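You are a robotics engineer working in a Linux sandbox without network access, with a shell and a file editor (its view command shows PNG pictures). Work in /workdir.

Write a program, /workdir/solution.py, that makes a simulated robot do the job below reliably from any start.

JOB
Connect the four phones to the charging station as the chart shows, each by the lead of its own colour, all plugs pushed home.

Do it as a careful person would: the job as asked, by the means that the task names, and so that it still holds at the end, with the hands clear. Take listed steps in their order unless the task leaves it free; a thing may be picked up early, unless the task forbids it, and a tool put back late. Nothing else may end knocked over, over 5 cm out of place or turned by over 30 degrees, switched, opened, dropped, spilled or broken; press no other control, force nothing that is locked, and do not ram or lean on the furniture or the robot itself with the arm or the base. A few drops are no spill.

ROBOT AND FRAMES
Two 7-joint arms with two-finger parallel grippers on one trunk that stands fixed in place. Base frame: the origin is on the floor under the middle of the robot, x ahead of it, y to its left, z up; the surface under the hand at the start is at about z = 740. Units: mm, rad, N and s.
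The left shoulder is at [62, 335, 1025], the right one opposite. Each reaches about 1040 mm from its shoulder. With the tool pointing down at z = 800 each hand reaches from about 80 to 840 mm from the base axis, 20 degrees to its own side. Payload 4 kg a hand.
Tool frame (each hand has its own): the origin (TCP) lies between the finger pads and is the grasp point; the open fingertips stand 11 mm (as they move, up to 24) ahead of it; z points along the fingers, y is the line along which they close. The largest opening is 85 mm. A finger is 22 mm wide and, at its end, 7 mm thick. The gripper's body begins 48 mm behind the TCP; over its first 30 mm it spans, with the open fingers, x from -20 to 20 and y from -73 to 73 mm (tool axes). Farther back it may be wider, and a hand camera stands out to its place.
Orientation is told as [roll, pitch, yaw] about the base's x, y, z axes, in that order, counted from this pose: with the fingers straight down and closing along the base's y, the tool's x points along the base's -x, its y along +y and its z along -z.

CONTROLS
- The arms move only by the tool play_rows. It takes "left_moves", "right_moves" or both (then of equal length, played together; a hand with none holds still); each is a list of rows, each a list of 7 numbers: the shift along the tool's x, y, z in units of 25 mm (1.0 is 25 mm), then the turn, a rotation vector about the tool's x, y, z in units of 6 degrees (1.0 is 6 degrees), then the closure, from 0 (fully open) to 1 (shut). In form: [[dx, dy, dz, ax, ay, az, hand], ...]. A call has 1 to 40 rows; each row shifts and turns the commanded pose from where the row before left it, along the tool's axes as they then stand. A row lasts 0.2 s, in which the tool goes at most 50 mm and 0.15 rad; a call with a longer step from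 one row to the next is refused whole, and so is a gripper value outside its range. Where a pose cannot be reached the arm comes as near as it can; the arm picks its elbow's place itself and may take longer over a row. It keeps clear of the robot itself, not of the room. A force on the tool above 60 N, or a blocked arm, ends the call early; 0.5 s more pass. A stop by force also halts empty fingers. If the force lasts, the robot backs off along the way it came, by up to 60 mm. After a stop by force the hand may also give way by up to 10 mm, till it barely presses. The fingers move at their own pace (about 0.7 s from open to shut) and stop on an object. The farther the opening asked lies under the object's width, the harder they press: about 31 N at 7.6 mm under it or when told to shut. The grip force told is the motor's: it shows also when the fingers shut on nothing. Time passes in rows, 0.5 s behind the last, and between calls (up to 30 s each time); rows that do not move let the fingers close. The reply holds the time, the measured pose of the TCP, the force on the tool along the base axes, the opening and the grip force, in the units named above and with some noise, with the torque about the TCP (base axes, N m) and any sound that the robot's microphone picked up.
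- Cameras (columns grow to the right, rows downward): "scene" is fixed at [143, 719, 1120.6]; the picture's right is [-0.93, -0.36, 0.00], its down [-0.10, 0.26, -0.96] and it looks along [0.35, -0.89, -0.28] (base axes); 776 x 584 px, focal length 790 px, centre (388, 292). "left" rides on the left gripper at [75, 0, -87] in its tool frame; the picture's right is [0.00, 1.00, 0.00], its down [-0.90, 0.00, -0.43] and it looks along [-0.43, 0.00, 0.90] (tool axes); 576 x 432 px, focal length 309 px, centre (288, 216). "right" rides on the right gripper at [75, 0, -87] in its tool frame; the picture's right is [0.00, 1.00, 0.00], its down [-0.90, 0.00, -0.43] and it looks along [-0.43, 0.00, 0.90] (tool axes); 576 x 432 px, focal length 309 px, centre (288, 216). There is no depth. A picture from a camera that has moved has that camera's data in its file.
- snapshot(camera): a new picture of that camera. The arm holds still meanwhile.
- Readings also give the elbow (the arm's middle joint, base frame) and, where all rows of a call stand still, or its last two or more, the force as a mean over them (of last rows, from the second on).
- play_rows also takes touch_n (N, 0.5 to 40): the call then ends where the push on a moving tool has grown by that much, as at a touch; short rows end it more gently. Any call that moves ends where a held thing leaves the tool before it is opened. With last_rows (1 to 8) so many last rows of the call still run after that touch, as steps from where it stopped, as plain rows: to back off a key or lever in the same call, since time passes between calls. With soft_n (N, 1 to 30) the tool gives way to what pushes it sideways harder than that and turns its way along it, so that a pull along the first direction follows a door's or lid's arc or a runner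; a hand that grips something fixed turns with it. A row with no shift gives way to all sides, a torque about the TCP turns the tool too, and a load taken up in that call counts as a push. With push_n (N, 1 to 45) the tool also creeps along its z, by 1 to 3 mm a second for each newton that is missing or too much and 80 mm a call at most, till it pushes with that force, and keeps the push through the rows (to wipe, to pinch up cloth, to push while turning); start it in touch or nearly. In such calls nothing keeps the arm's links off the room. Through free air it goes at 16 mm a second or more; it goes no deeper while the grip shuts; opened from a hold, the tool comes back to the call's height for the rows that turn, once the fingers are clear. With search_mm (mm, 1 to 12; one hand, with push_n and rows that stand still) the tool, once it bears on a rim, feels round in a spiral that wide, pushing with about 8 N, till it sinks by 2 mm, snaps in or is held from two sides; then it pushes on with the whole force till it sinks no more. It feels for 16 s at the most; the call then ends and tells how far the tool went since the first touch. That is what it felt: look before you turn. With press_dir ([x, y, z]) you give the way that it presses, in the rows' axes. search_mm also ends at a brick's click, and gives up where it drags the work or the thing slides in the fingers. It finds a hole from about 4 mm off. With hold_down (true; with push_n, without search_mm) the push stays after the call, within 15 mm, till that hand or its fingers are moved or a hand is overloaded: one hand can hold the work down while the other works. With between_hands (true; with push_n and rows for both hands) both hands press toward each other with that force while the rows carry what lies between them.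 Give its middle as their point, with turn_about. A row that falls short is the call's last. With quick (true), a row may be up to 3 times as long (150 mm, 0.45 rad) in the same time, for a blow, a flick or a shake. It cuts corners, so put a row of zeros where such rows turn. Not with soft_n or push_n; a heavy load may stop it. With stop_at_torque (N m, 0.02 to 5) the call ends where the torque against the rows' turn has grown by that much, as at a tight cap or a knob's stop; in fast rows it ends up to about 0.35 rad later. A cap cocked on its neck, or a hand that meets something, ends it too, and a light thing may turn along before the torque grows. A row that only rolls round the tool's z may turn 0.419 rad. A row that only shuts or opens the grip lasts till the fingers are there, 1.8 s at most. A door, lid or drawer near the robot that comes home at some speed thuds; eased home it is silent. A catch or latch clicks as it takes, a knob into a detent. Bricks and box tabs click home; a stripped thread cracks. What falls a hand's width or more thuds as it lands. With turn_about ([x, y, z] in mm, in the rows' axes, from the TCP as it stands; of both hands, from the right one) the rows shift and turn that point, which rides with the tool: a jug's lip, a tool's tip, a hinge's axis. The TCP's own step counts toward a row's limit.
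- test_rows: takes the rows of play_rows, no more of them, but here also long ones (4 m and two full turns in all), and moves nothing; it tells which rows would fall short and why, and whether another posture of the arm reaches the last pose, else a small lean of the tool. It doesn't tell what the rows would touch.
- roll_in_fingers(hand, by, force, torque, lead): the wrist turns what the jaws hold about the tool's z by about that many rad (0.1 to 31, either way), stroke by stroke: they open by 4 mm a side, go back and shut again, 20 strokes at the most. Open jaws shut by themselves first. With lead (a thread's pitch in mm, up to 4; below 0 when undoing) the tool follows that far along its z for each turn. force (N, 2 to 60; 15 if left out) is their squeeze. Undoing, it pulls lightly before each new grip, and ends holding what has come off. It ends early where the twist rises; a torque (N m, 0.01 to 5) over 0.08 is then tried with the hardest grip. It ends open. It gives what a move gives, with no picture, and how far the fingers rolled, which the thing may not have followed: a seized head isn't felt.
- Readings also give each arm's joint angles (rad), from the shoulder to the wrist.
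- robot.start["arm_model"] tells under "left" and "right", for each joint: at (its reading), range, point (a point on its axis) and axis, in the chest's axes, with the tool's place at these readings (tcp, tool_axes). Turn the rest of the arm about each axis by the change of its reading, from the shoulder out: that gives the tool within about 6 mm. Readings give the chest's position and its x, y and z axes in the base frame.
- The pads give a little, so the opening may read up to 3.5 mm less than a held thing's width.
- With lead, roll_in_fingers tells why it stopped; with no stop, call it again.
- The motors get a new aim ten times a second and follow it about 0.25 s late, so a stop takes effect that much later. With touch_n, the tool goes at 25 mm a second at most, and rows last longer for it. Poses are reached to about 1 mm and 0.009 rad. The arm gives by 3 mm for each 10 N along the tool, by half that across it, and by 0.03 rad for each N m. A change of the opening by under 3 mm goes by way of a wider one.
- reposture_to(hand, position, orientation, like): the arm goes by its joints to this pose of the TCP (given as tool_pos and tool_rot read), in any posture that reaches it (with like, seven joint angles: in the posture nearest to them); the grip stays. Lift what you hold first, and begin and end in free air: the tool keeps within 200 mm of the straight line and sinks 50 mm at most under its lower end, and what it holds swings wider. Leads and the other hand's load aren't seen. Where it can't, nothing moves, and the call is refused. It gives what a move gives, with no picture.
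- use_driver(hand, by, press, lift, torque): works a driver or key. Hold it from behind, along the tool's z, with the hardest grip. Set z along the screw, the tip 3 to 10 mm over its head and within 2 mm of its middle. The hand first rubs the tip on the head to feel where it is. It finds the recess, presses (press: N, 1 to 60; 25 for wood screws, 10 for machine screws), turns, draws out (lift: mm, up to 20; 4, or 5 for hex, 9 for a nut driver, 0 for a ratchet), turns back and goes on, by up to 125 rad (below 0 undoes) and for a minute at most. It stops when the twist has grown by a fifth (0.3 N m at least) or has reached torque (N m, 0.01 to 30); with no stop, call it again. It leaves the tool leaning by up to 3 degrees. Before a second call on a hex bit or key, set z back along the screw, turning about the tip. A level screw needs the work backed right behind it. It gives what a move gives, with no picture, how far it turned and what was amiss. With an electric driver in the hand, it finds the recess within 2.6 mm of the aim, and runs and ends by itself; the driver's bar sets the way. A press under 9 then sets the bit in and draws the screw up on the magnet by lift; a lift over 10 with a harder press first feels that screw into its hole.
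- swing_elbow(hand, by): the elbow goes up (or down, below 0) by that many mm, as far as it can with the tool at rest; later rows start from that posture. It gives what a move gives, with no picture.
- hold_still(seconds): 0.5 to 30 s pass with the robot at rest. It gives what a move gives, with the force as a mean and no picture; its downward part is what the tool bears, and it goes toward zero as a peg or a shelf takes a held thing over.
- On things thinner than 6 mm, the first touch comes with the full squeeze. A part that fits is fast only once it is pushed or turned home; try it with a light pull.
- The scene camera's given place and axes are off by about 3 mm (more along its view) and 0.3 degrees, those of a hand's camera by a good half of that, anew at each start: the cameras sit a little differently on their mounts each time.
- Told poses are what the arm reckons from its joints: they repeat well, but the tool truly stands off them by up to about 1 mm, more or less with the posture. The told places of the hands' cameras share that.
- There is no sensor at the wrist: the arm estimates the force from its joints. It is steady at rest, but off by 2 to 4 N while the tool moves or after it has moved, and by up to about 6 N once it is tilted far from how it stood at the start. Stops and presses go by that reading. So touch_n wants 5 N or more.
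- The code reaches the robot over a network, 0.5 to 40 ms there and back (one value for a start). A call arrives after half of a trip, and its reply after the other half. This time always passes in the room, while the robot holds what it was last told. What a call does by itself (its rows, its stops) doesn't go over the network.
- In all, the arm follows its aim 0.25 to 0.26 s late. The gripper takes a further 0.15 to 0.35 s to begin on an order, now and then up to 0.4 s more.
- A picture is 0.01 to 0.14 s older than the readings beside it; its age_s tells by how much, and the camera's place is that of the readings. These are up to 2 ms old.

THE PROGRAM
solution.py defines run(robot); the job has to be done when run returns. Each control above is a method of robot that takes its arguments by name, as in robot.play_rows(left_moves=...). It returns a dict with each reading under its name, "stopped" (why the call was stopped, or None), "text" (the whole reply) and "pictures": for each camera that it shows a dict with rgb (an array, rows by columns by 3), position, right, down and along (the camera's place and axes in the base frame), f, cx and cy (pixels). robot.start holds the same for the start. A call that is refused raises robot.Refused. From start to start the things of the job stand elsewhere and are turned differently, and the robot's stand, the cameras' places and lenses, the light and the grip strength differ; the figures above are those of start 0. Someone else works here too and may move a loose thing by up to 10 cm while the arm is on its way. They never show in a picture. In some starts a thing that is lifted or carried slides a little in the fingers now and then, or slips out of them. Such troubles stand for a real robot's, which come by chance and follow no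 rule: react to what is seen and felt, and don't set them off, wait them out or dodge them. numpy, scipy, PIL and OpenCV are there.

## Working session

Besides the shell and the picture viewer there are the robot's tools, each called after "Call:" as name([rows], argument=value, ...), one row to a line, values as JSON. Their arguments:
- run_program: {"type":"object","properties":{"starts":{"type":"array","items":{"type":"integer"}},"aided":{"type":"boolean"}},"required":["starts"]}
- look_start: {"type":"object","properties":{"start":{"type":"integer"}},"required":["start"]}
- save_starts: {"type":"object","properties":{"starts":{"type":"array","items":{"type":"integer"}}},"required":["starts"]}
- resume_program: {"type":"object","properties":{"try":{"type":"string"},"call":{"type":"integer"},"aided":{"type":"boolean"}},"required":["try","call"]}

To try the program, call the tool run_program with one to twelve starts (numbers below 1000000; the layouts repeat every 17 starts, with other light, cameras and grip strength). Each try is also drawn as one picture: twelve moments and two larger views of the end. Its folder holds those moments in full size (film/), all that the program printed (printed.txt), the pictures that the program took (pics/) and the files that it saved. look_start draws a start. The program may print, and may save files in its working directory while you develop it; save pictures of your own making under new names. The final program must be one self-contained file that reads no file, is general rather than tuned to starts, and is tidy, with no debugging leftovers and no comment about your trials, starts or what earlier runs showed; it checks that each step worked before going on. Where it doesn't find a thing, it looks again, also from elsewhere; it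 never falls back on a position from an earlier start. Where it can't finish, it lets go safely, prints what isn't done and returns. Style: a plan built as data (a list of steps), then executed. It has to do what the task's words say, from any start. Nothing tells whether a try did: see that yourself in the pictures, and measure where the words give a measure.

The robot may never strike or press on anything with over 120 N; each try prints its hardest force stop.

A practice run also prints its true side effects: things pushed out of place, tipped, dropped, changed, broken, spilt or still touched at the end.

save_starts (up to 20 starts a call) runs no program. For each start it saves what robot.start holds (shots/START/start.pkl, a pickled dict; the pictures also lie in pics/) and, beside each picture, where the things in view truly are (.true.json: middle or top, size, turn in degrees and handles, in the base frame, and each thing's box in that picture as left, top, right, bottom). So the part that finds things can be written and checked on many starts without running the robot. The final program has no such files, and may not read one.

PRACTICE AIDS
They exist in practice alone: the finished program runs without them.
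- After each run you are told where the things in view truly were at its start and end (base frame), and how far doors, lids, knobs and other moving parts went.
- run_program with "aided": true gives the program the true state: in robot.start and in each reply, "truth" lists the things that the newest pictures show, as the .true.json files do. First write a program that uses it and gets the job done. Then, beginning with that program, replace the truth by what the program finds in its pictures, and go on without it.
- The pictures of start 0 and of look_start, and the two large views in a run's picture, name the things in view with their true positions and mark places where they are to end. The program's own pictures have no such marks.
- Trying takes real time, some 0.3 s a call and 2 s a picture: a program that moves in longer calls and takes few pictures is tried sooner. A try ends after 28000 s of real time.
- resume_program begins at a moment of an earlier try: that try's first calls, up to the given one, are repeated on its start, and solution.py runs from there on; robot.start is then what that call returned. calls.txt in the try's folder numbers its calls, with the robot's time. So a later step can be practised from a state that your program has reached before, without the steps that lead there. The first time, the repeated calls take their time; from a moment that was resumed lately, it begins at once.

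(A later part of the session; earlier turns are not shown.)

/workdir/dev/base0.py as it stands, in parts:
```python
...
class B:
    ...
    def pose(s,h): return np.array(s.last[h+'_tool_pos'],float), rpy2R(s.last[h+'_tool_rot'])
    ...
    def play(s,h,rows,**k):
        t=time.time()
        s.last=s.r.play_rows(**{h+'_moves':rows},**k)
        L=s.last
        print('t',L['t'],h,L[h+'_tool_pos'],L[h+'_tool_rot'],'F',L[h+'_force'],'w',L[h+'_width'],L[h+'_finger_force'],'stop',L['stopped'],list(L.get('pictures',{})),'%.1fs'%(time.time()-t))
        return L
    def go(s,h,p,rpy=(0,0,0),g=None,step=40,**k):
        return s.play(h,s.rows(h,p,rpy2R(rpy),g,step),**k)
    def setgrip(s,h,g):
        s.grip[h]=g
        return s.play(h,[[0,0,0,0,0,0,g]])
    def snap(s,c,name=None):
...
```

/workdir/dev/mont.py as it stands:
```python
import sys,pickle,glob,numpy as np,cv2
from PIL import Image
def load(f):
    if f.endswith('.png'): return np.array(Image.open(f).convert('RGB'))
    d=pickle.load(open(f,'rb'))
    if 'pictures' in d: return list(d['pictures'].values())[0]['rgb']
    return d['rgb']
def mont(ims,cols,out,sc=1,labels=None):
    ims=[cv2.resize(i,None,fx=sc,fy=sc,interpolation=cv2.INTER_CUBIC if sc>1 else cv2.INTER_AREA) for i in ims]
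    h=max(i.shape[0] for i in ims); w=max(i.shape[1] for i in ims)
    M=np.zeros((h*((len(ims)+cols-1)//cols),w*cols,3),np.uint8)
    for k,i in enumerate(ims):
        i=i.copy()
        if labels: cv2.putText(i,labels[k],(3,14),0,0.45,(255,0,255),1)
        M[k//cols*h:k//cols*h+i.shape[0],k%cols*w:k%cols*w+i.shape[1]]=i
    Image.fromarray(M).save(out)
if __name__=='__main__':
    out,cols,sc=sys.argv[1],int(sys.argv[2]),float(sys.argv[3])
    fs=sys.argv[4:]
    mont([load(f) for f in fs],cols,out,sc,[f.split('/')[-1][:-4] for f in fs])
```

View /workdir/v/a.png

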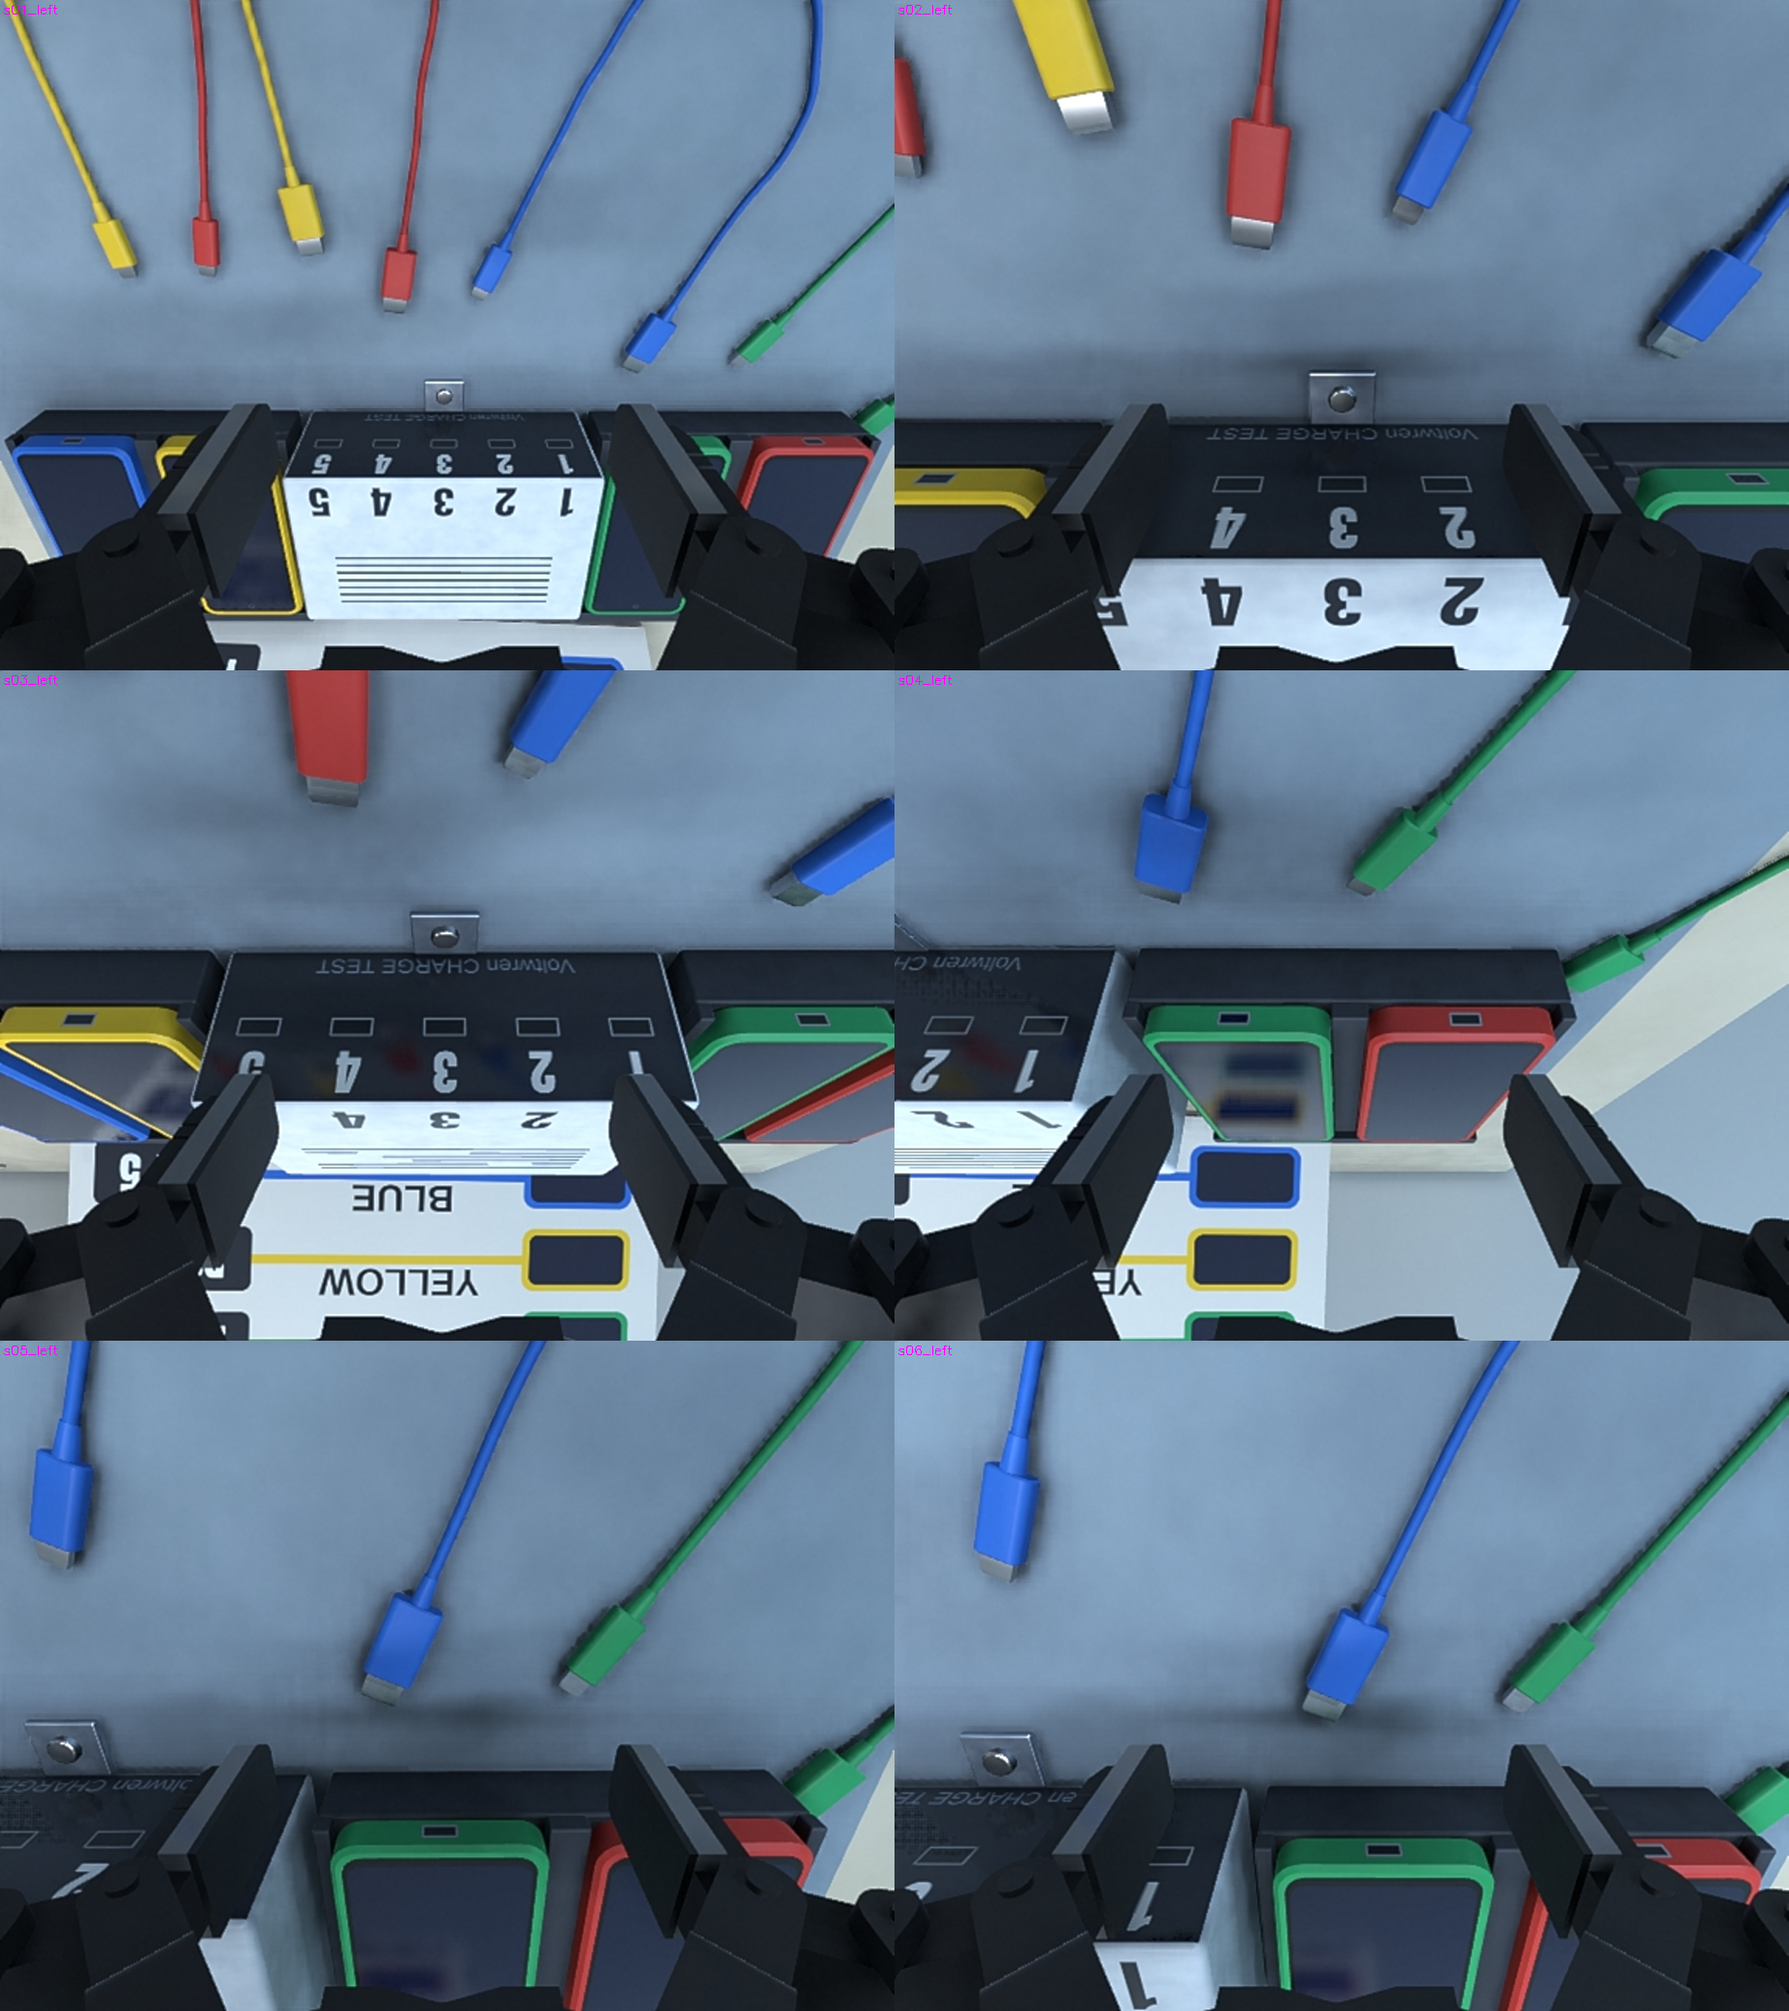

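View /workdir/v/b.png

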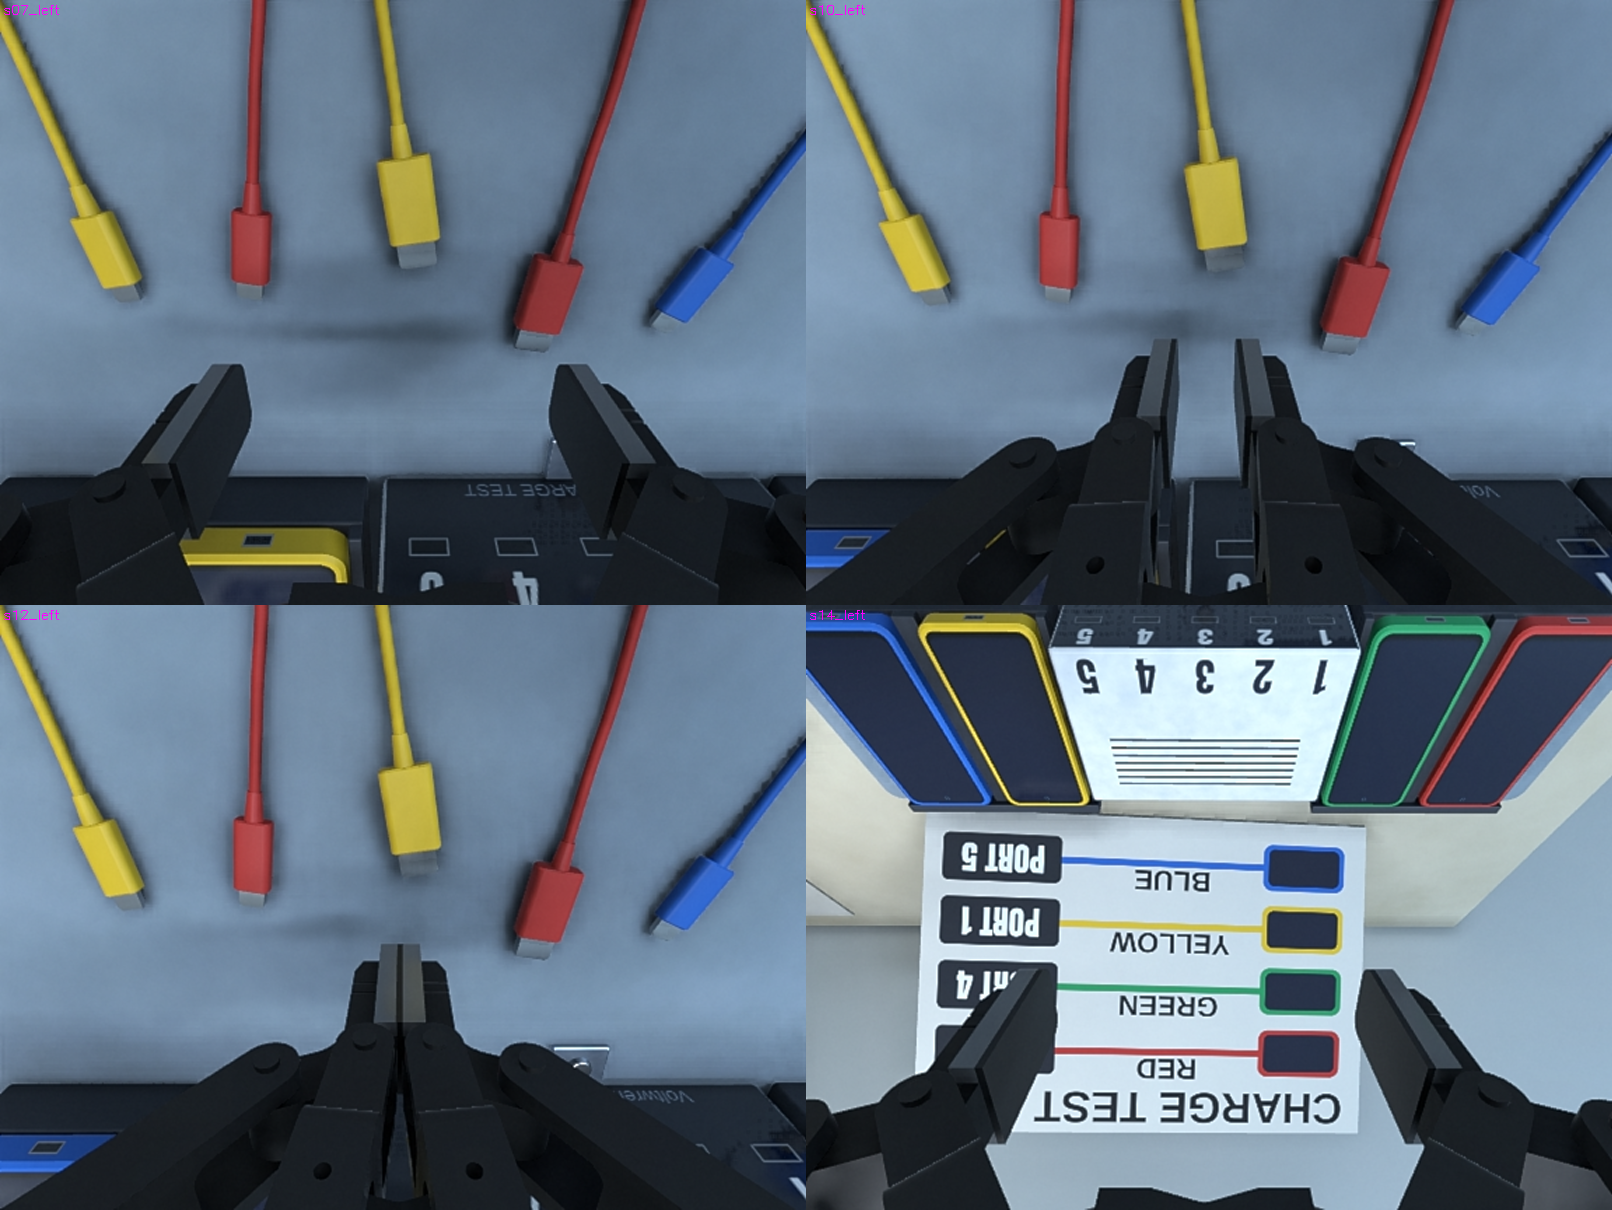

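```bash
cd /workdir; cat > dev/geo.py <<'EOF'
import numpy as np,cv2,pickle,json
from PIL import Image
def pk(f):
    if f.endswith('.png'):
        p={k:(np.array(v) if isinstance(v,list) else v) for k,v in json.load(open(f[:-4]+'.json')).items()}; p['rgb']=np.array(Image.open(f).convert('RGB')); return p
    return list(pickle.load(open(f,'rb'))['pictures'].values())[0]
def proj(p,P):
    d=np.asarray(P,float)-p['position']; z=d@p['along']
    return np.stack([p['cx']+p['f']*(d@p['right'])/z,p['cy']+p['f']*(d@p['down'])/z],-1)-0.5
def ray(p,u,v):
    d=p['along']+p['right']*(u+.5-p['cx'])/p['f']+p['down']*(v+.5-p['cy'])/p['f']; return d/np.linalg.norm(d)
def tri(obs):
    A=np.zeros((3,3));b=np.zeros(3)
    for p,u,v in obs:
        d=ray(p,u,v);M=np.eye(3)-np.outer(d,d);A+=M;b+=M@p['position']
    X=np.linalg.solve(A,b); return X.round(2),[(proj(p,X)-[u,v]).round(1) for p,u,v in obs]
def rect(p,o,eu,ev,w,h,s):
    U,V=np.meshgrid(np.arange(int(w*s))/s,np.arange(int(h*s))/s)
    q=proj(p,np.array(o)+U[...,None]*np.array(eu)+V[...,None]*np.array(ev)).astype(np.float32)
    return cv2.remap(p['rgb'],q[...,0],q[...,1],cv2.INTER_CUBIC)
EOF
cat > /tmp/a.py <<'EOF'
import sys; sys.path.insert(0,'dev')
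from geo import *; from mont import mont
P=[pk(f'runs/003_start0/s{i:02d}_left.pkl') for i in (1,2,3,4,5,6,7)]
ims=[]
for i in (0,1,2,3,5,6):
    im=rect(P[i],[576,90,805],[0,-1,0],[0,0,-1],310,70,5)
    for z in range(740,801,10): cv2.line(im,(0,(805-z)*5),(15,(805-z)*5),(255,0,255))
    for y in (63,-9,-37,-65,-93,-121,-193): cv2.drawMarker(im,((90-y)*5,int((805-770.5)*5)),(255,0,255),0,6)
    ims.append(im)
mont(ims,1,'v/a.png')
EOF
python3 /tmp/a.py
```

```text
(no output)
```

View /workdir/v/a.png

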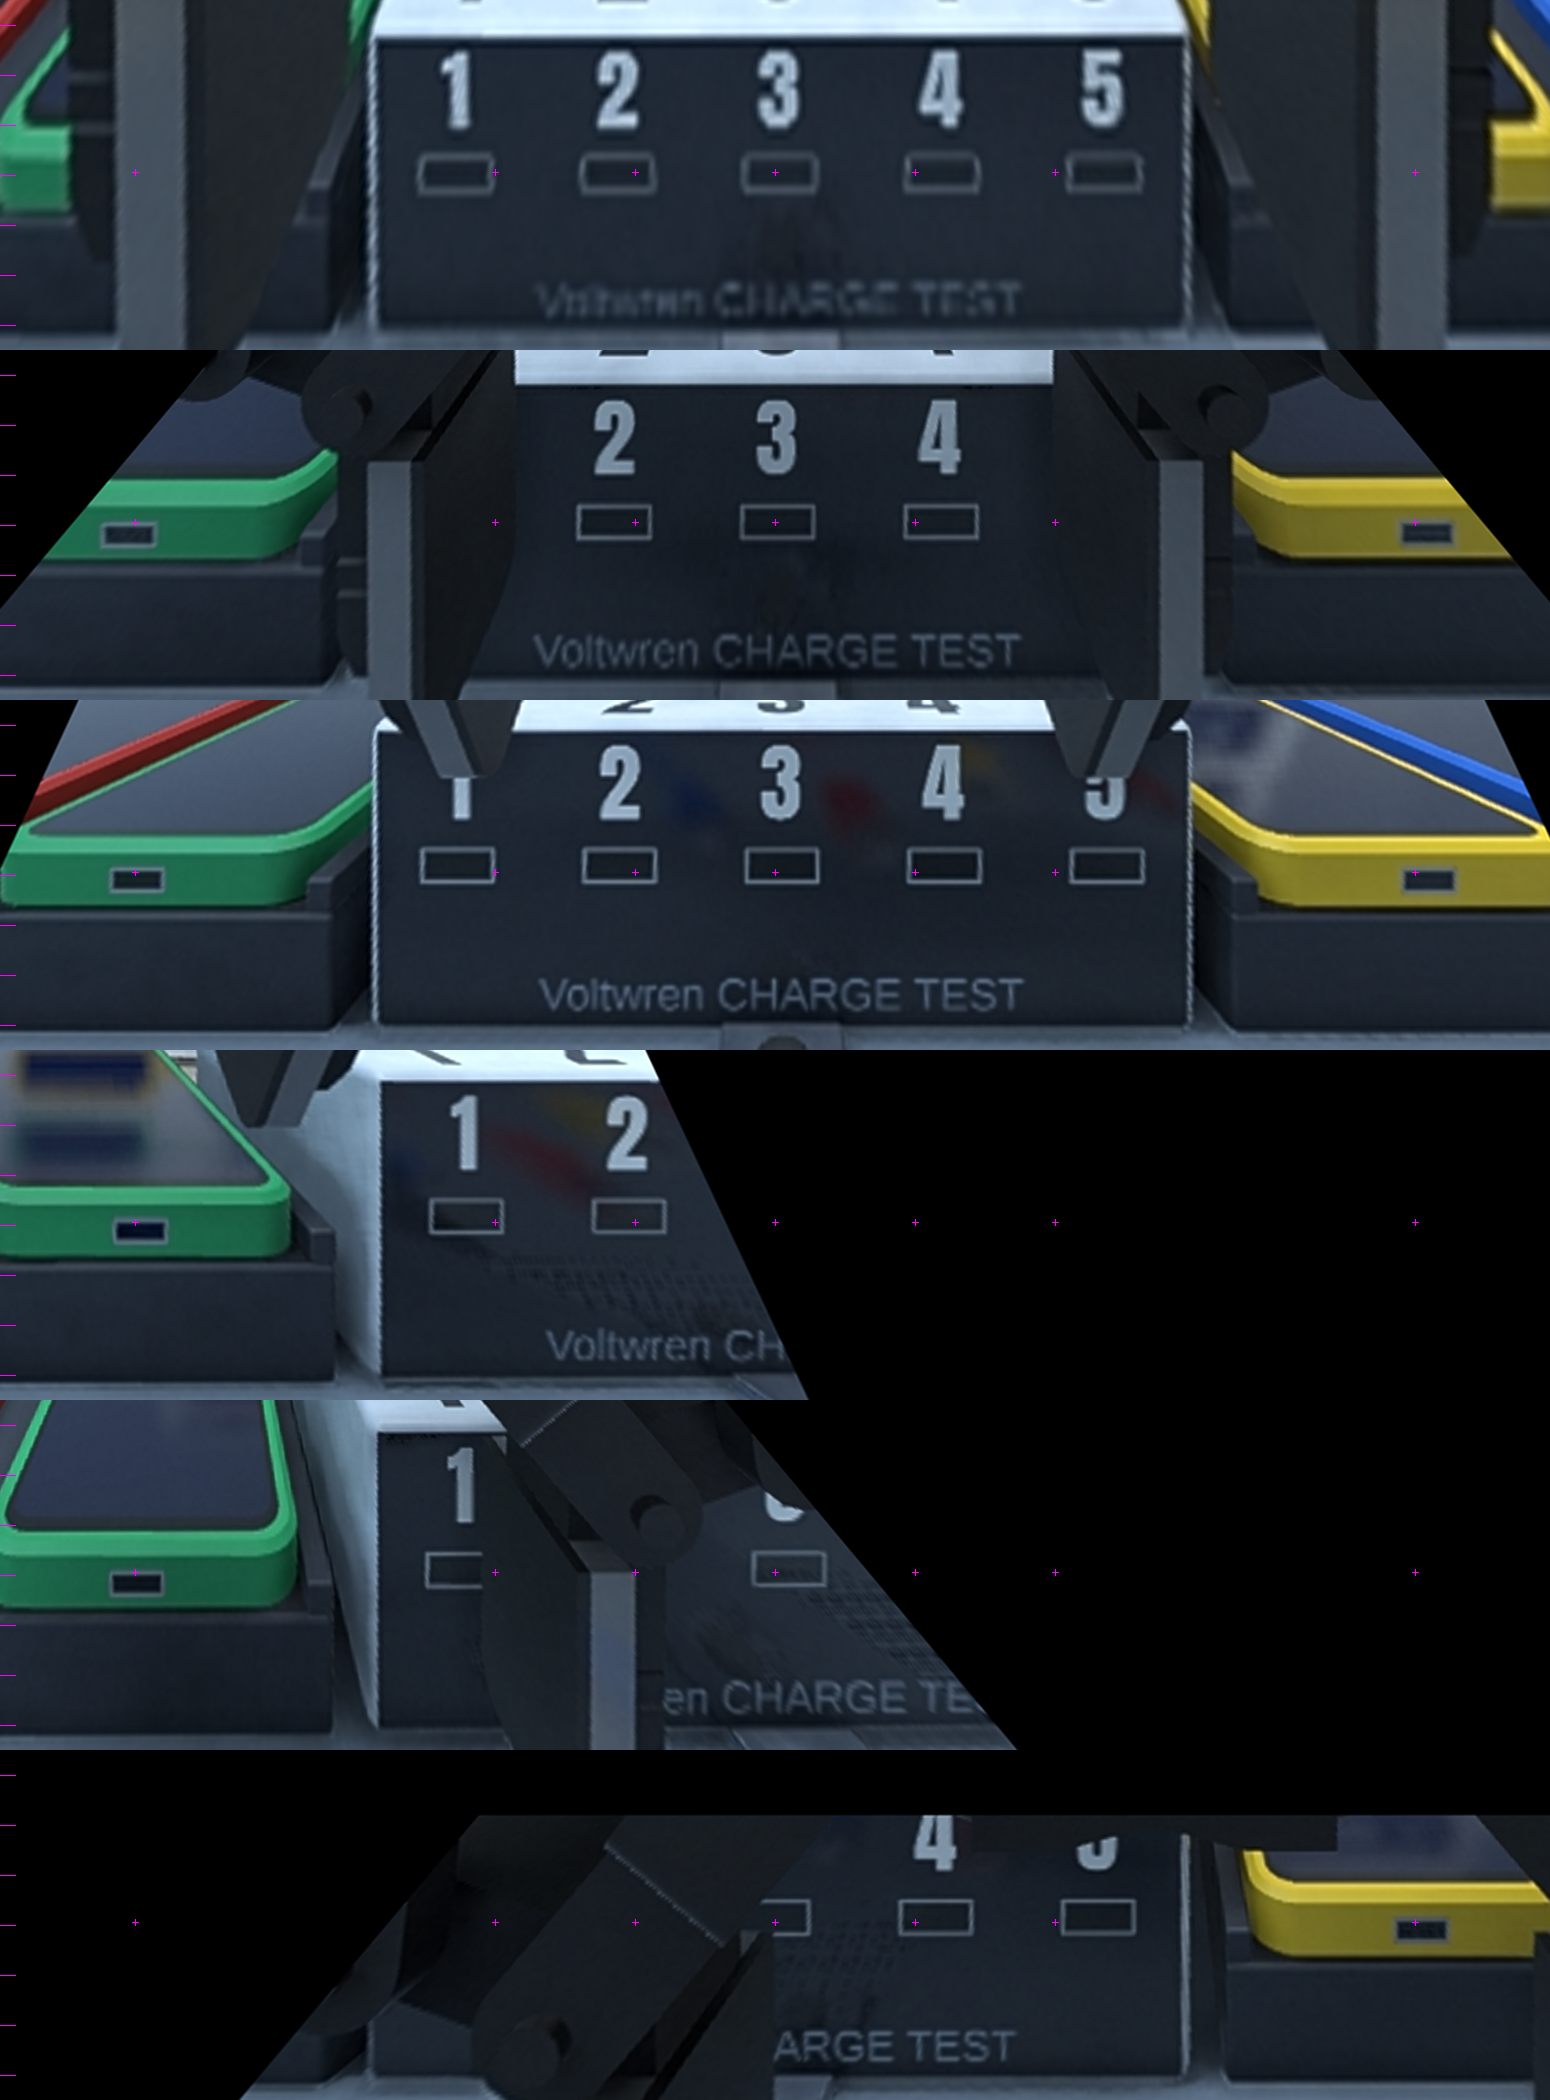

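```bash
cd /workdir; cat > dev/e2.py <<'EOF'
def tr(b,name):
    L=b.r.snapshot(camera='scene')
    for t in L['truth']:
        if name in t['name'] and 'plug' in t['name']: print('   T',t['name'],t['centre'],t['yaw'],t['tilt'],t['foot_top_z'])
def run(robot):
    b=B(robot); h='left'
    b.go('right',[400,-400,1090])
    b.go(h,[540,-100,790],g=0.8)
    for i in range(3): b.play(h,[[0,0.02,0,0,0,0,0.8]])
    for i in range(3): b.play(h,[[0,0,0,0,0,0,0.8]])
    b.go(h,[540,-100,755],step=2,touch_n=6); print(b.last['text'].split('\n')[-3:])
    b.go(h,[540,-100,790],g=0.65)
    a=np.radians(-9); c=np.array([491,-90])-8*np.array([np.cos(a),np.sin(a)])
    b.go(h,[*c,790],(0,0,a)); b.snap(h)
    b.go(h,[*c,765.5],(0,0,a),step=10); b.snap(h)
    b.setgrip(h,1.0); b.snap(h); tr(b,'red')
    b.go(h,[*c,793.5],(0,0,a),step=10); b.snap(h); tr(b,'red')
    b.go(h,[540,-33,793.5],step=15); 
    b.go(h,[540,-33,793.5],step=15); b.snap(h); tr(b,'red')
    b.go(h,[565,-33,793.5],step=1.5,touch_n=6); b.snap(h); tr(b,'red')
    L=b.play(h,[[0,0,0,0,0,0,1]]*5,push_n=20,search_mm=4,press_dir=[-1,0,0]); print(L['text']); b.snap(h); tr(b,'red')
    b.setgrip(h,0.7); b.snap(h); tr(b,'red')
    p,R=b.pose(h)
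    b.go(h,p+[0,0,30]); b.snap(h); tr(b,'red')
EOF
cat dev/base0.py dev/e2.py > solution.py
```

```text
(no output)
```

Call:
run_program(starts=[0], aided=true)

```text
start 0: the program ran to its end; ended at 28 s after 36 calls; force stops 0; side effects: none; picture: runs/004_start0/film.png
truly, at the start (base frame, mm): red lead middle [375.0, -122.0, 742.0]; wide red plug middle [491.0, -90.0, 744.0], turned -99.0 degrees; slim red plug middle [473.0, -188.0, 743.0], turned -99.0 degrees; green lead middle [466.0, 214.0, 742.0]; wide green plug middle [584.0, 196.0, 744.0], turned -123.0 degrees; slim green plug middle [529.0, 113.0, 743.0], turned -124.0 degrees; yellow lead middle [360.0, -202.0, 743.0]; wide yellow plug middle [459.0, -136.0, 744.0], turned -81.0 degrees; slim yellow plug middle [474.0, -235.0, 743.0], turned -81.0 degrees; blue lead middle [409.0, 49.0, 742.0]; wide blue plug middle [528.0, 50.0, 744.0], turned -114.0 degrees; slim blue plug middle [486.0, -41.0, 743.0], turned -114.0 degrees; return label middle [568.0, -455.0, 815.0], turned -90.0 degrees; green cased phone middle [646.0, 63.0, 771.0], turned -90.0 degrees; red cased phone middle [646.0, 143.0, 771.0], turned -90.0 degrees; slim charger middle [420.0, -405.0, 748.0], turned 0.0 degrees
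truly, at the end (base frame, mm): red lead middle [422.0, -90.0, 751.0]; wide red plug middle [566.0, -33.0, 774.0], turned -90.0 degrees; slim red plug middle [473.0, -188.0, 743.0], turned -100.0 degrees; green lead middle [466.0, 214.0, 742.0]; wide green plug middle [584.0, 196.0, 744.0], turned -123.0 degrees; slim green plug middle [529.0, 113.0, 743.0], turned -124.0 degrees; yellow lead middle [360.0, -200.0, 743.0]; wide yellow plug middle [459.0, -135.0, 744.0], turned -84.0 degrees; slim yellow plug middle [474.0, -235.0, 743.0], turned -81.0 degrees; blue lead middle [409.0, 49.0, 742.0]; wide blue plug middle [528.0, 50.0, 744.0], turned -114.0 degrees; slim blue plug middle [486.0, -41.0, 743.0], turned -114.0 degrees; green cased phone middle [646.0, 63.0, 771.0], turned -90.0 degrees; yellow cased phone middle [646.0, -193.0, 771.0], turned -90.0 degrees; red cased phone middle [646.0, 143.0, 771.0], turned -90.0 degrees; blue cased phone middle [646.0, -273.0, 771.0], turned -90.0 degrees
, 0.9] w 16.1 31.0 stop None [] 1.1s
snap 5 None 0.5s
   T wide red plug [547.0, -33.0, 771.0] -90.0 93 [766.0, 776.0]
   T slim red plug [473.0, -188.0, 743.0] -99.0 90 [740.0, 747.0]
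t 22.5 left [550.8, -33.0, 795.4] [-0.005, -0.004, -0.002] F [-1.0, -2.4, 2.3] w 16.1 30.7 stop stopped in row 9 (left hand): the force on the tool changed by as much as was asked; the commanded pose now lies on the row's line, as far along as the tool got [] 4.6s
snap 6 None 0.6s
   T wide red plug [558.0, -33.0, 773.0] -90.0 93 [768.0, 778.0]
   T slim red plug [473.0, -188.0, 743.0] -100.0 90 [740.0, 747.0]
t 26.2 left [561.9, -33.6, 797.5] [0.035, 0.096, 0.0] F [-0.5, 0.1, 2.8] w 16.1 30.5 stop stopped in row 5 (left hand): it sank and bears again, or is held from two sides; the commanded pose is now the measured one [] 8.7s
t: 26.2
left_tool_pos: [561.9, -33.6, 797.5]
left_tool_rot: [0.035, 0.096, 0.0]
left_force: [-0.5, 0.1, 2.8]
left_mean force: [-9.46, 0.77, 4.14]
left_wrist_torque: [-0.17, -0.19, 0.14]
left_width: 16.1
left_finger_force: 30.5
left_joint angles: [0.506, 1.066, -0.274, 0.946, 0.22, 1.251, 2.41]
left_elbow: [384.1, 157.0, 1229.9]
right_tool_pos: [399.7, -399.6, 1090.4]
right_tool_rot: [0.0, 0.0, 0.001]
right_force: [0.1, -1.2, -1.3]
right_mean force: [-0.18, -0.42, -0.16]
right_wrist_torque: [0.15, -0.07, -0.06]
right_width: 85.3
right_finger_force: 0.1
right_joint angles: [-1.255, 0.504, -1.628, 1.6, 0.504, 1.573, 2.763]
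right_elbow: [110.0, -522.0, 1395.8]
left joints allow a turn about the tool's z of: [0.873, -6.109]
the left tool went since the first touch: [8.7, -0.4, 1.9]
chest position: [-0.0, -0.1, 1024.8]
chest axes: [[1.0, 0.0, 0.0], [0.0, 1.0, 0.0], [0.0, 0.0, 1.0]]
heard: snap
stopped in row 5 (left hand): it sank and bears again, or is held from two sides; the commanded pose is now the measured one
snap 7 None 0.6s
   T wide red plug [567.0, -33.0, 775.0] -90.0 88 [769.0, 780.0]
   T slim red plug [473.0, -188.0, 743.0] -100.0 90 [740.0, 747.0]
t 27.4 left [561.9, -33.6, 797.4] [0.035, 0.096, 0.0] F [-0.1, 0.3, 1.2] w 26.0 0.1 stop None [] 1.5s
snap 8 None 0.5s
   T wide red plug [566.0, -33.0, 774.0] -90.0 89 [769.0, 779.0]
   T slim red plug [473.0, -188.0, 743.0] -100.0 90 [740.0, 747.0]
t 28.4 left [562.5, -33.8, 827.6] [0.0, 0.001, -0.002] F [1.3, -0.9, 0.2] w 26.0 0.0 stop None [] 0.7s
snap 9 None 0.4s
   T wide red plug [566.0, -33.0, 774.0] -90.0 89 [769.0, 779.0]
   T slim red plug [473.0, -188.0, 743.0] -100.0 90 [740.0, 747.0]
```

```bash
cd /workdir; head -32 runs/004_start0/printed.txt | cut -c1-200; python3 dev/mont.py v/a.png 3 1.1 runs/004_start0/s0[1-9]*.pkl
```

```text
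t 1.2 right [399.2, -399.4, 1090.7] [0.004, -0.003, 0.004] F [0.6, 0.2, -1.0] w 85.3 0.1 stop None [] 1.0s
t 3.6 left [539.8, -99.5, 789.6] [-0.002, 0.0, 0.002] F [0.3, -1.3, 0.9] w 16.9 0.1 stop None [] 1.5s
t 4.3 left [539.8, -99.4, 789.7] [-0.005, 0.0, 0.002] F [0.8, -0.6, 1.0] w 16.9 0.0 stop None [] 0.5s
t 5.1 left [539.9, -99.5, 789.8] [-0.005, -0.002, 0.002] F [0.9, -0.5, 0.8] w 16.9 0.0 stop None [] 0.4s
t 5.8 left [539.6, -98.4, 789.7] [-0.005, -0.002, 0.002] F [0.3, -0.9, 2.0] w 16.9 0.3 stop None [] 0.7s
t 6.5 left [539.5, -98.5, 789.8] [-0.005, -0.002, 0.002] F [0.6, -1.1, 2.2] w 16.9 0.0 stop None [] 0.4s
t 7.2 left [539.5, -98.5, 789.7] [-0.005, 0.0, 0.002] F [1.0, -1.2, 2.5] w 16.9 0.1 stop None [] 0.4s
t 8.0 left [539.5, -98.5, 789.7] [-0.005, 0.0, 0.002] F [0.7, -0.6, 2.3] w 16.9 0.1 stop None [] 0.4s
t 11.9 left [539.7, -99.7, 764.3] [0.004, 0.002, -0.007] F [0.4, -0.4, 3.3] w 16.9 0.1 stop stopped in row 17 (left hand): the force on the tool changed by as much as was asked; the commanded pose now
['chest position: [-0.0, -0.1, 1024.8]', 'chest axes: [[1.0, 0.0, 0.0], [0.0, 1.0, 0.0], [0.0, 0.0, 1.0]]', "stopped in row 17 (left hand): the force on the tool changed by as much as was asked; the c
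t 13.1 left [540.5, -100.0, 789.7] [0.002, 0.002, 0.002] F [-0.5, -1.0, 1.0] w 29.9 0.1 stop None [] 0.8s
t 14.1 left [482.1, -88.7, 789.9] [0.0, -0.01, -0.161] F [1.0, -0.3, 1.2] w 29.9 0.1 stop None [] 0.5s
dict_keys(['stopped', 'text', 'taken', 'truth', 'pictures']) taken
snap 1 None 0.6s
t 15.2 left [483.4, -89.0, 765.5] [0.002, 0.005, -0.152] F [-0.9, -0.6, 2.7] w 29.9 0.0 stop None [] 1.0s
snap 2 None 0.5s
t 16.4 left [483.3, -88.8, 765.8] [0.002, 0.005, -0.152] F [-1.3, -1.0, 2.4] w 16.1 30.7 stop None [] 1.0s
snap 3 None 0.5s
   T wide red plug [491.0, -90.0, 744.0] -99.0 90 [740.0, 749.0]
   T slim red plug [473.0, -188.0, 743.0] -99.0 90 [740.0, 747.0]
t 17.6 left [483.2, -89.4, 792.8] [0.002, 0.003, -0.161] F [-0.2, -1.0, 0.2] w 16.1 31.1 stop None [] 1.5s
snap 4 None 0.5s
   T wide red plug [491.0, -91.0, 772.0] -99.0 90 [768.0, 776.0]
   T slim red plug [473.0, -188.0, 743.0] -99.0 90 [740.0, 747.0]
t 19.4 left [539.5, -32.1, 793.0] [-0.005, 0.0, 0.009] F [-1.2, -1.7, 1.4] w 16.1 30.8 stop None [] 2.9s
t 20.1 left [540.0, -33.2, 794.0] [-0.004, 0.0, -0.002] F [0.5, -0.8, 0.9] w 16.1 31.0 stop None [] 1.1s
snap 5 None 0.5s
   T wide red plug [547.0, -33.0, 771.0] -90.0 93 [766.0, 776.0]
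   T slim red plug [473.0, -188.0, 743.0] -99.0 90 [740.0, 747.0]
t 22.5 left [550.8, -33.0, 795.4] [-0.005, -0.004, -0.002] F [-1.0, -2.4, 2.3] w 16.1 30.7 stop stopped in row 9 (left hand): the force on the tool changed by as much as was asked; the commanded pose 
snap 6 None 0.6s
   T wide red plug [558.0, -33.0, 773.0] -90.0 93 [768.0, 778.0]
```

View /workdir/v/a.png

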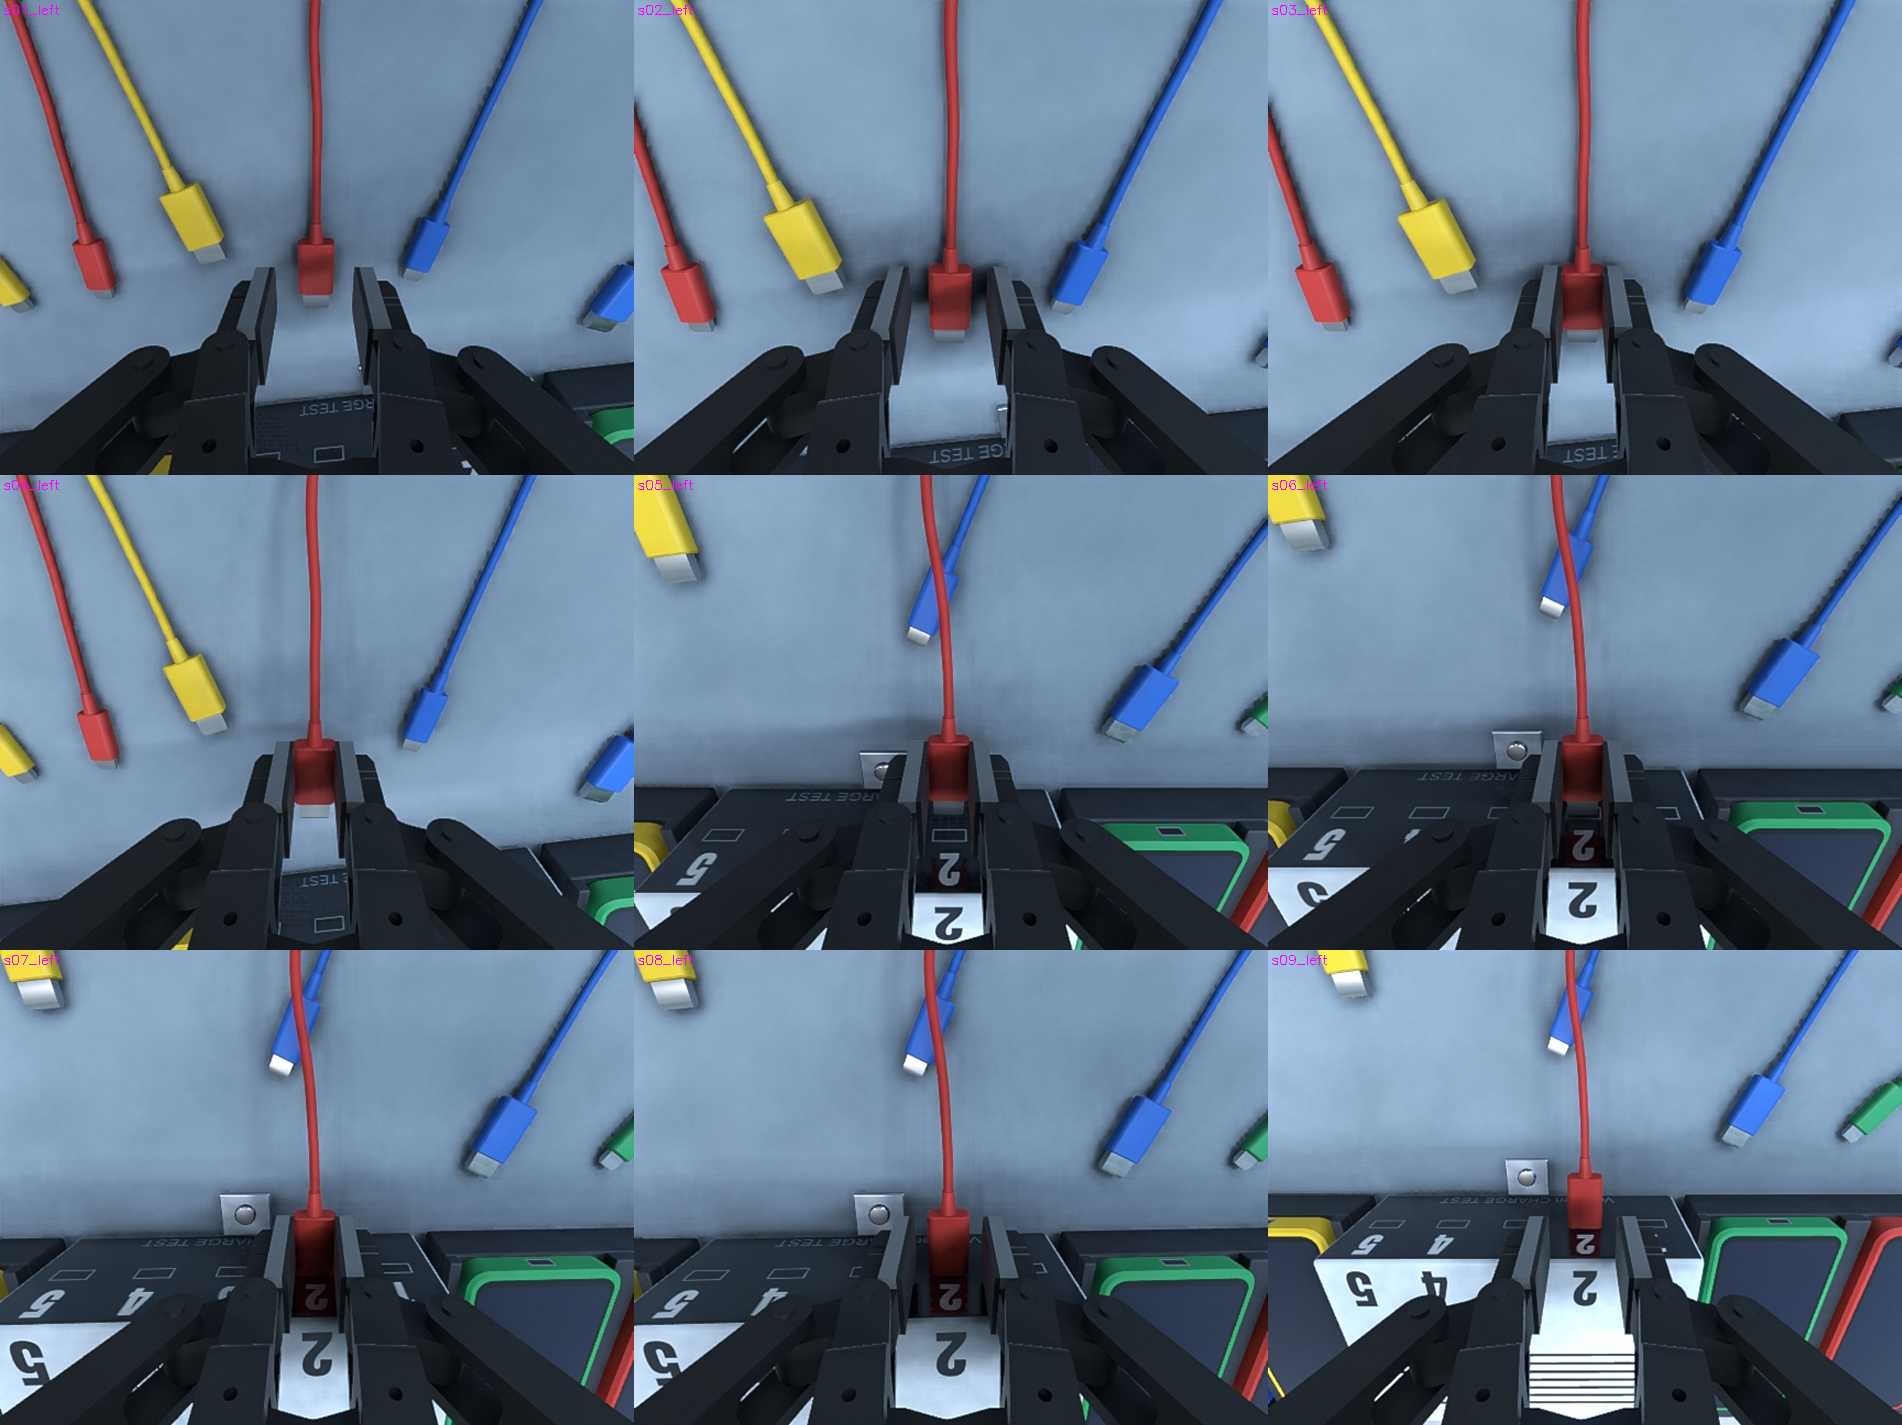

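```bash
cd /workdir; cat > dev/base1.py <<'EOF'
import numpy as np, cv2, pickle, time
from scipy.spatial.transform import Rotation as Rot
np.set_printoptions(precision=2,suppress=True)
R0=np.diag([-1.,1.,-1.])
def rpy2R(rpy): return Rot.from_euler('xyz',rpy).as_matrix()@R0
class H:
    n=0
    def __init__(s,robot,h):
        s.r=robot; s.h=h; s.last=robot.start; s.g=0.; s.cp,s.cR=s.pose()
    def pose(s): return np.array(s.last[s.h+'_tool_pos'],float), rpy2R(s.last[s.h+'_tool_rot'])
    def pt(s,q): p,R=s.pose(); return p+R@q
    def play(s,rows,**k):
        s.last=s.r.play_rows(**{s.h+'_moves':rows},**k); return s.last
    def go(s,p,R=None,g=None,step=40,ast=0.13,**k):
        p=np.array(p,float); R=s.cR if R is None else R
        if g is not None: s.g=g
        p0,Ra=s.cp,s.cR
        rv=Rot.from_matrix(Ra.T@R).as_rotvec()
        n=int(max(1,np.ceil(np.linalg.norm(p-p0)/step),np.ceil(np.linalg.norm(rv)/ast)))
        out=[]
        for i in range(n):
            Ri=Ra@Rot.from_rotvec(rv*i/n).as_matrix()
            out.append([*map(float,Ri.T@(p-p0)/n/25),*map(float,np.degrees(rv)/n/6),s.g])
        L=s.play(out,**k)
        s.cp,s.cR=p,R
        if L['stopped']:
            if "row's line" in L['stopped']:
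                d=(p-p0)/np.linalg.norm(p-p0); s.cp=p0+d*((s.pose()[0]-p0)@d)
            else: s.cp,s.cR=s.pose()
        return L
    def grip(s,g): s.g=g; return s.play([[0,0,0,0,0,0,g]])
    def snap(s,name='',c=None):
        L=s.r.snapshot(camera=c or s.h); H.n+=1
        pickle.dump({**s.last,**L},open('s%03d_%s.pkl'%(H.n,name),'wb'))
        return L
    def T(s,name,save=None):
        L=s.snap(save) if save else s.r.snapshot(camera=s.h)
        for t in L['truth']:
            if name in t['name']: return t
    def Ts(s,name,save=None):
        t=s.T(name,save)
        return t and (t['centre'],t['yaw'],t['tilt'])
    def info(s):
        L=s.last; return 'rot %s F %s w %s %s %s'%(L[s.h+'_tool_rot'],L[s.h+'_force'],L[s.h+'_width'],L.get('heard',''),(L['stopped'] or '')[20:70])
EOF
cat > dev/e3.py <<'EOF'
def pick(b,name,back,hh):
    t=b.T(name); a=np.radians(t['yaw']+90); c=np.array(t['centre'][:2])-back*np.array([np.cos(a),np.sin(a)])
    b.go([*c,790],rpy2R([0,0,a]),g=0.68); b.go([*c,765],step=10); b.grip(1.0)
    tip=np.array([-(back+t['size'][2]/2),0,b.pose()[0][2]-740-hh]); print('tip',tip,b.info())
    b.go([*c,800],step=10)
    return tip
def approach(b,tip,port,pr=False):
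    err=np.zeros(3)
    for gap in (20,12,7,4,2):
        want=port-[gap,0,0]
        b.go(want-R0@tip-err,R0,step=15)
        e=b.pt(tip)-want
        if pr: print('  gap',gap,e)
        if gap<20: err+=e*0.8
    return err
def trial(b,name,tip,port,depth,offs):
    for k,(dy,dz) in enumerate(offs):
        P=port+[0,dy,dz]
        err=approach(b,tip,P,k<1)
        e0=b.pt(tip)-port
        b.go(P+[4,0,0]-R0@tip-err,step=1,touch_n=6)
        print((dy,dz),'pre',e0,'then',b.pt(tip)-port,b.info(),b.Ts(name))
        b.go(b.cp-[10,0,0])
def run(robot):
    b=H(robot,'left'); r=H(robot,'right')
    r.go([400,-450,1090])
    b.go([480,-65,900])
    tip=pick(b,'wide red',8,4)
    port=np.array([575,-33,773.])
    trial(b,'wide red',tip,port,11,[(0,0),(0,1),(0,-1),(1,0),(-1,0),(0,2),(0,-2),(2,0),(-2,0)])
    err=approach(b,tip,port)
    for d in range(0,18,2):
        b.go(port+[d,0,0]-R0@tip-err); print(d,b.pt(tip)-port,b.info())
    print(b.Ts('wide red','home'))
    for d in range(12,0,-2):
        b.go(port+[d,0,0]-R0@tip-err); print(d,b.pt(tip)-port,b.info())
    b.go(port+[14,0,0]-R0@tip-err,step=2); print(b.pt(tip)-port,b.info())
    b.go(port+[11,0,0]-R0@tip-err,step=2); b.grip(0.7);b.go(b.cp+[-10,0,50]); print(b.Ts('wide red','home'))
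    b.go([520,100,850])
    tip=pick(b,'slim green',6,3.3)
    port=np.array([576,63,770.])
    trial(b,'slim green',tip,port,7,[(0,0),(0,1),(0,-1),(1,0),(-1,0),(0,2),(0,-2),(2,0),(-2,0)])
    err=approach(b,tip,port)
    for d in range(0,14,2):
        b.go(port+[d,0,0]-R0@tip-err); print(d,b.pt(tip)-port,b.info())
    print(b.Ts('slim green','home'),b.Ts('green cased'))
    for d in range(8,-4,-2):
        b.go(port+[d,0,0]-R0@tip-err); print(d,b.pt(tip)-port,b.info())
    print(b.Ts('slim green','home'),b.Ts('green cased'))
EOF
cat dev/base1.py dev/e3.py > solution.py
```

```text
(no output)
```

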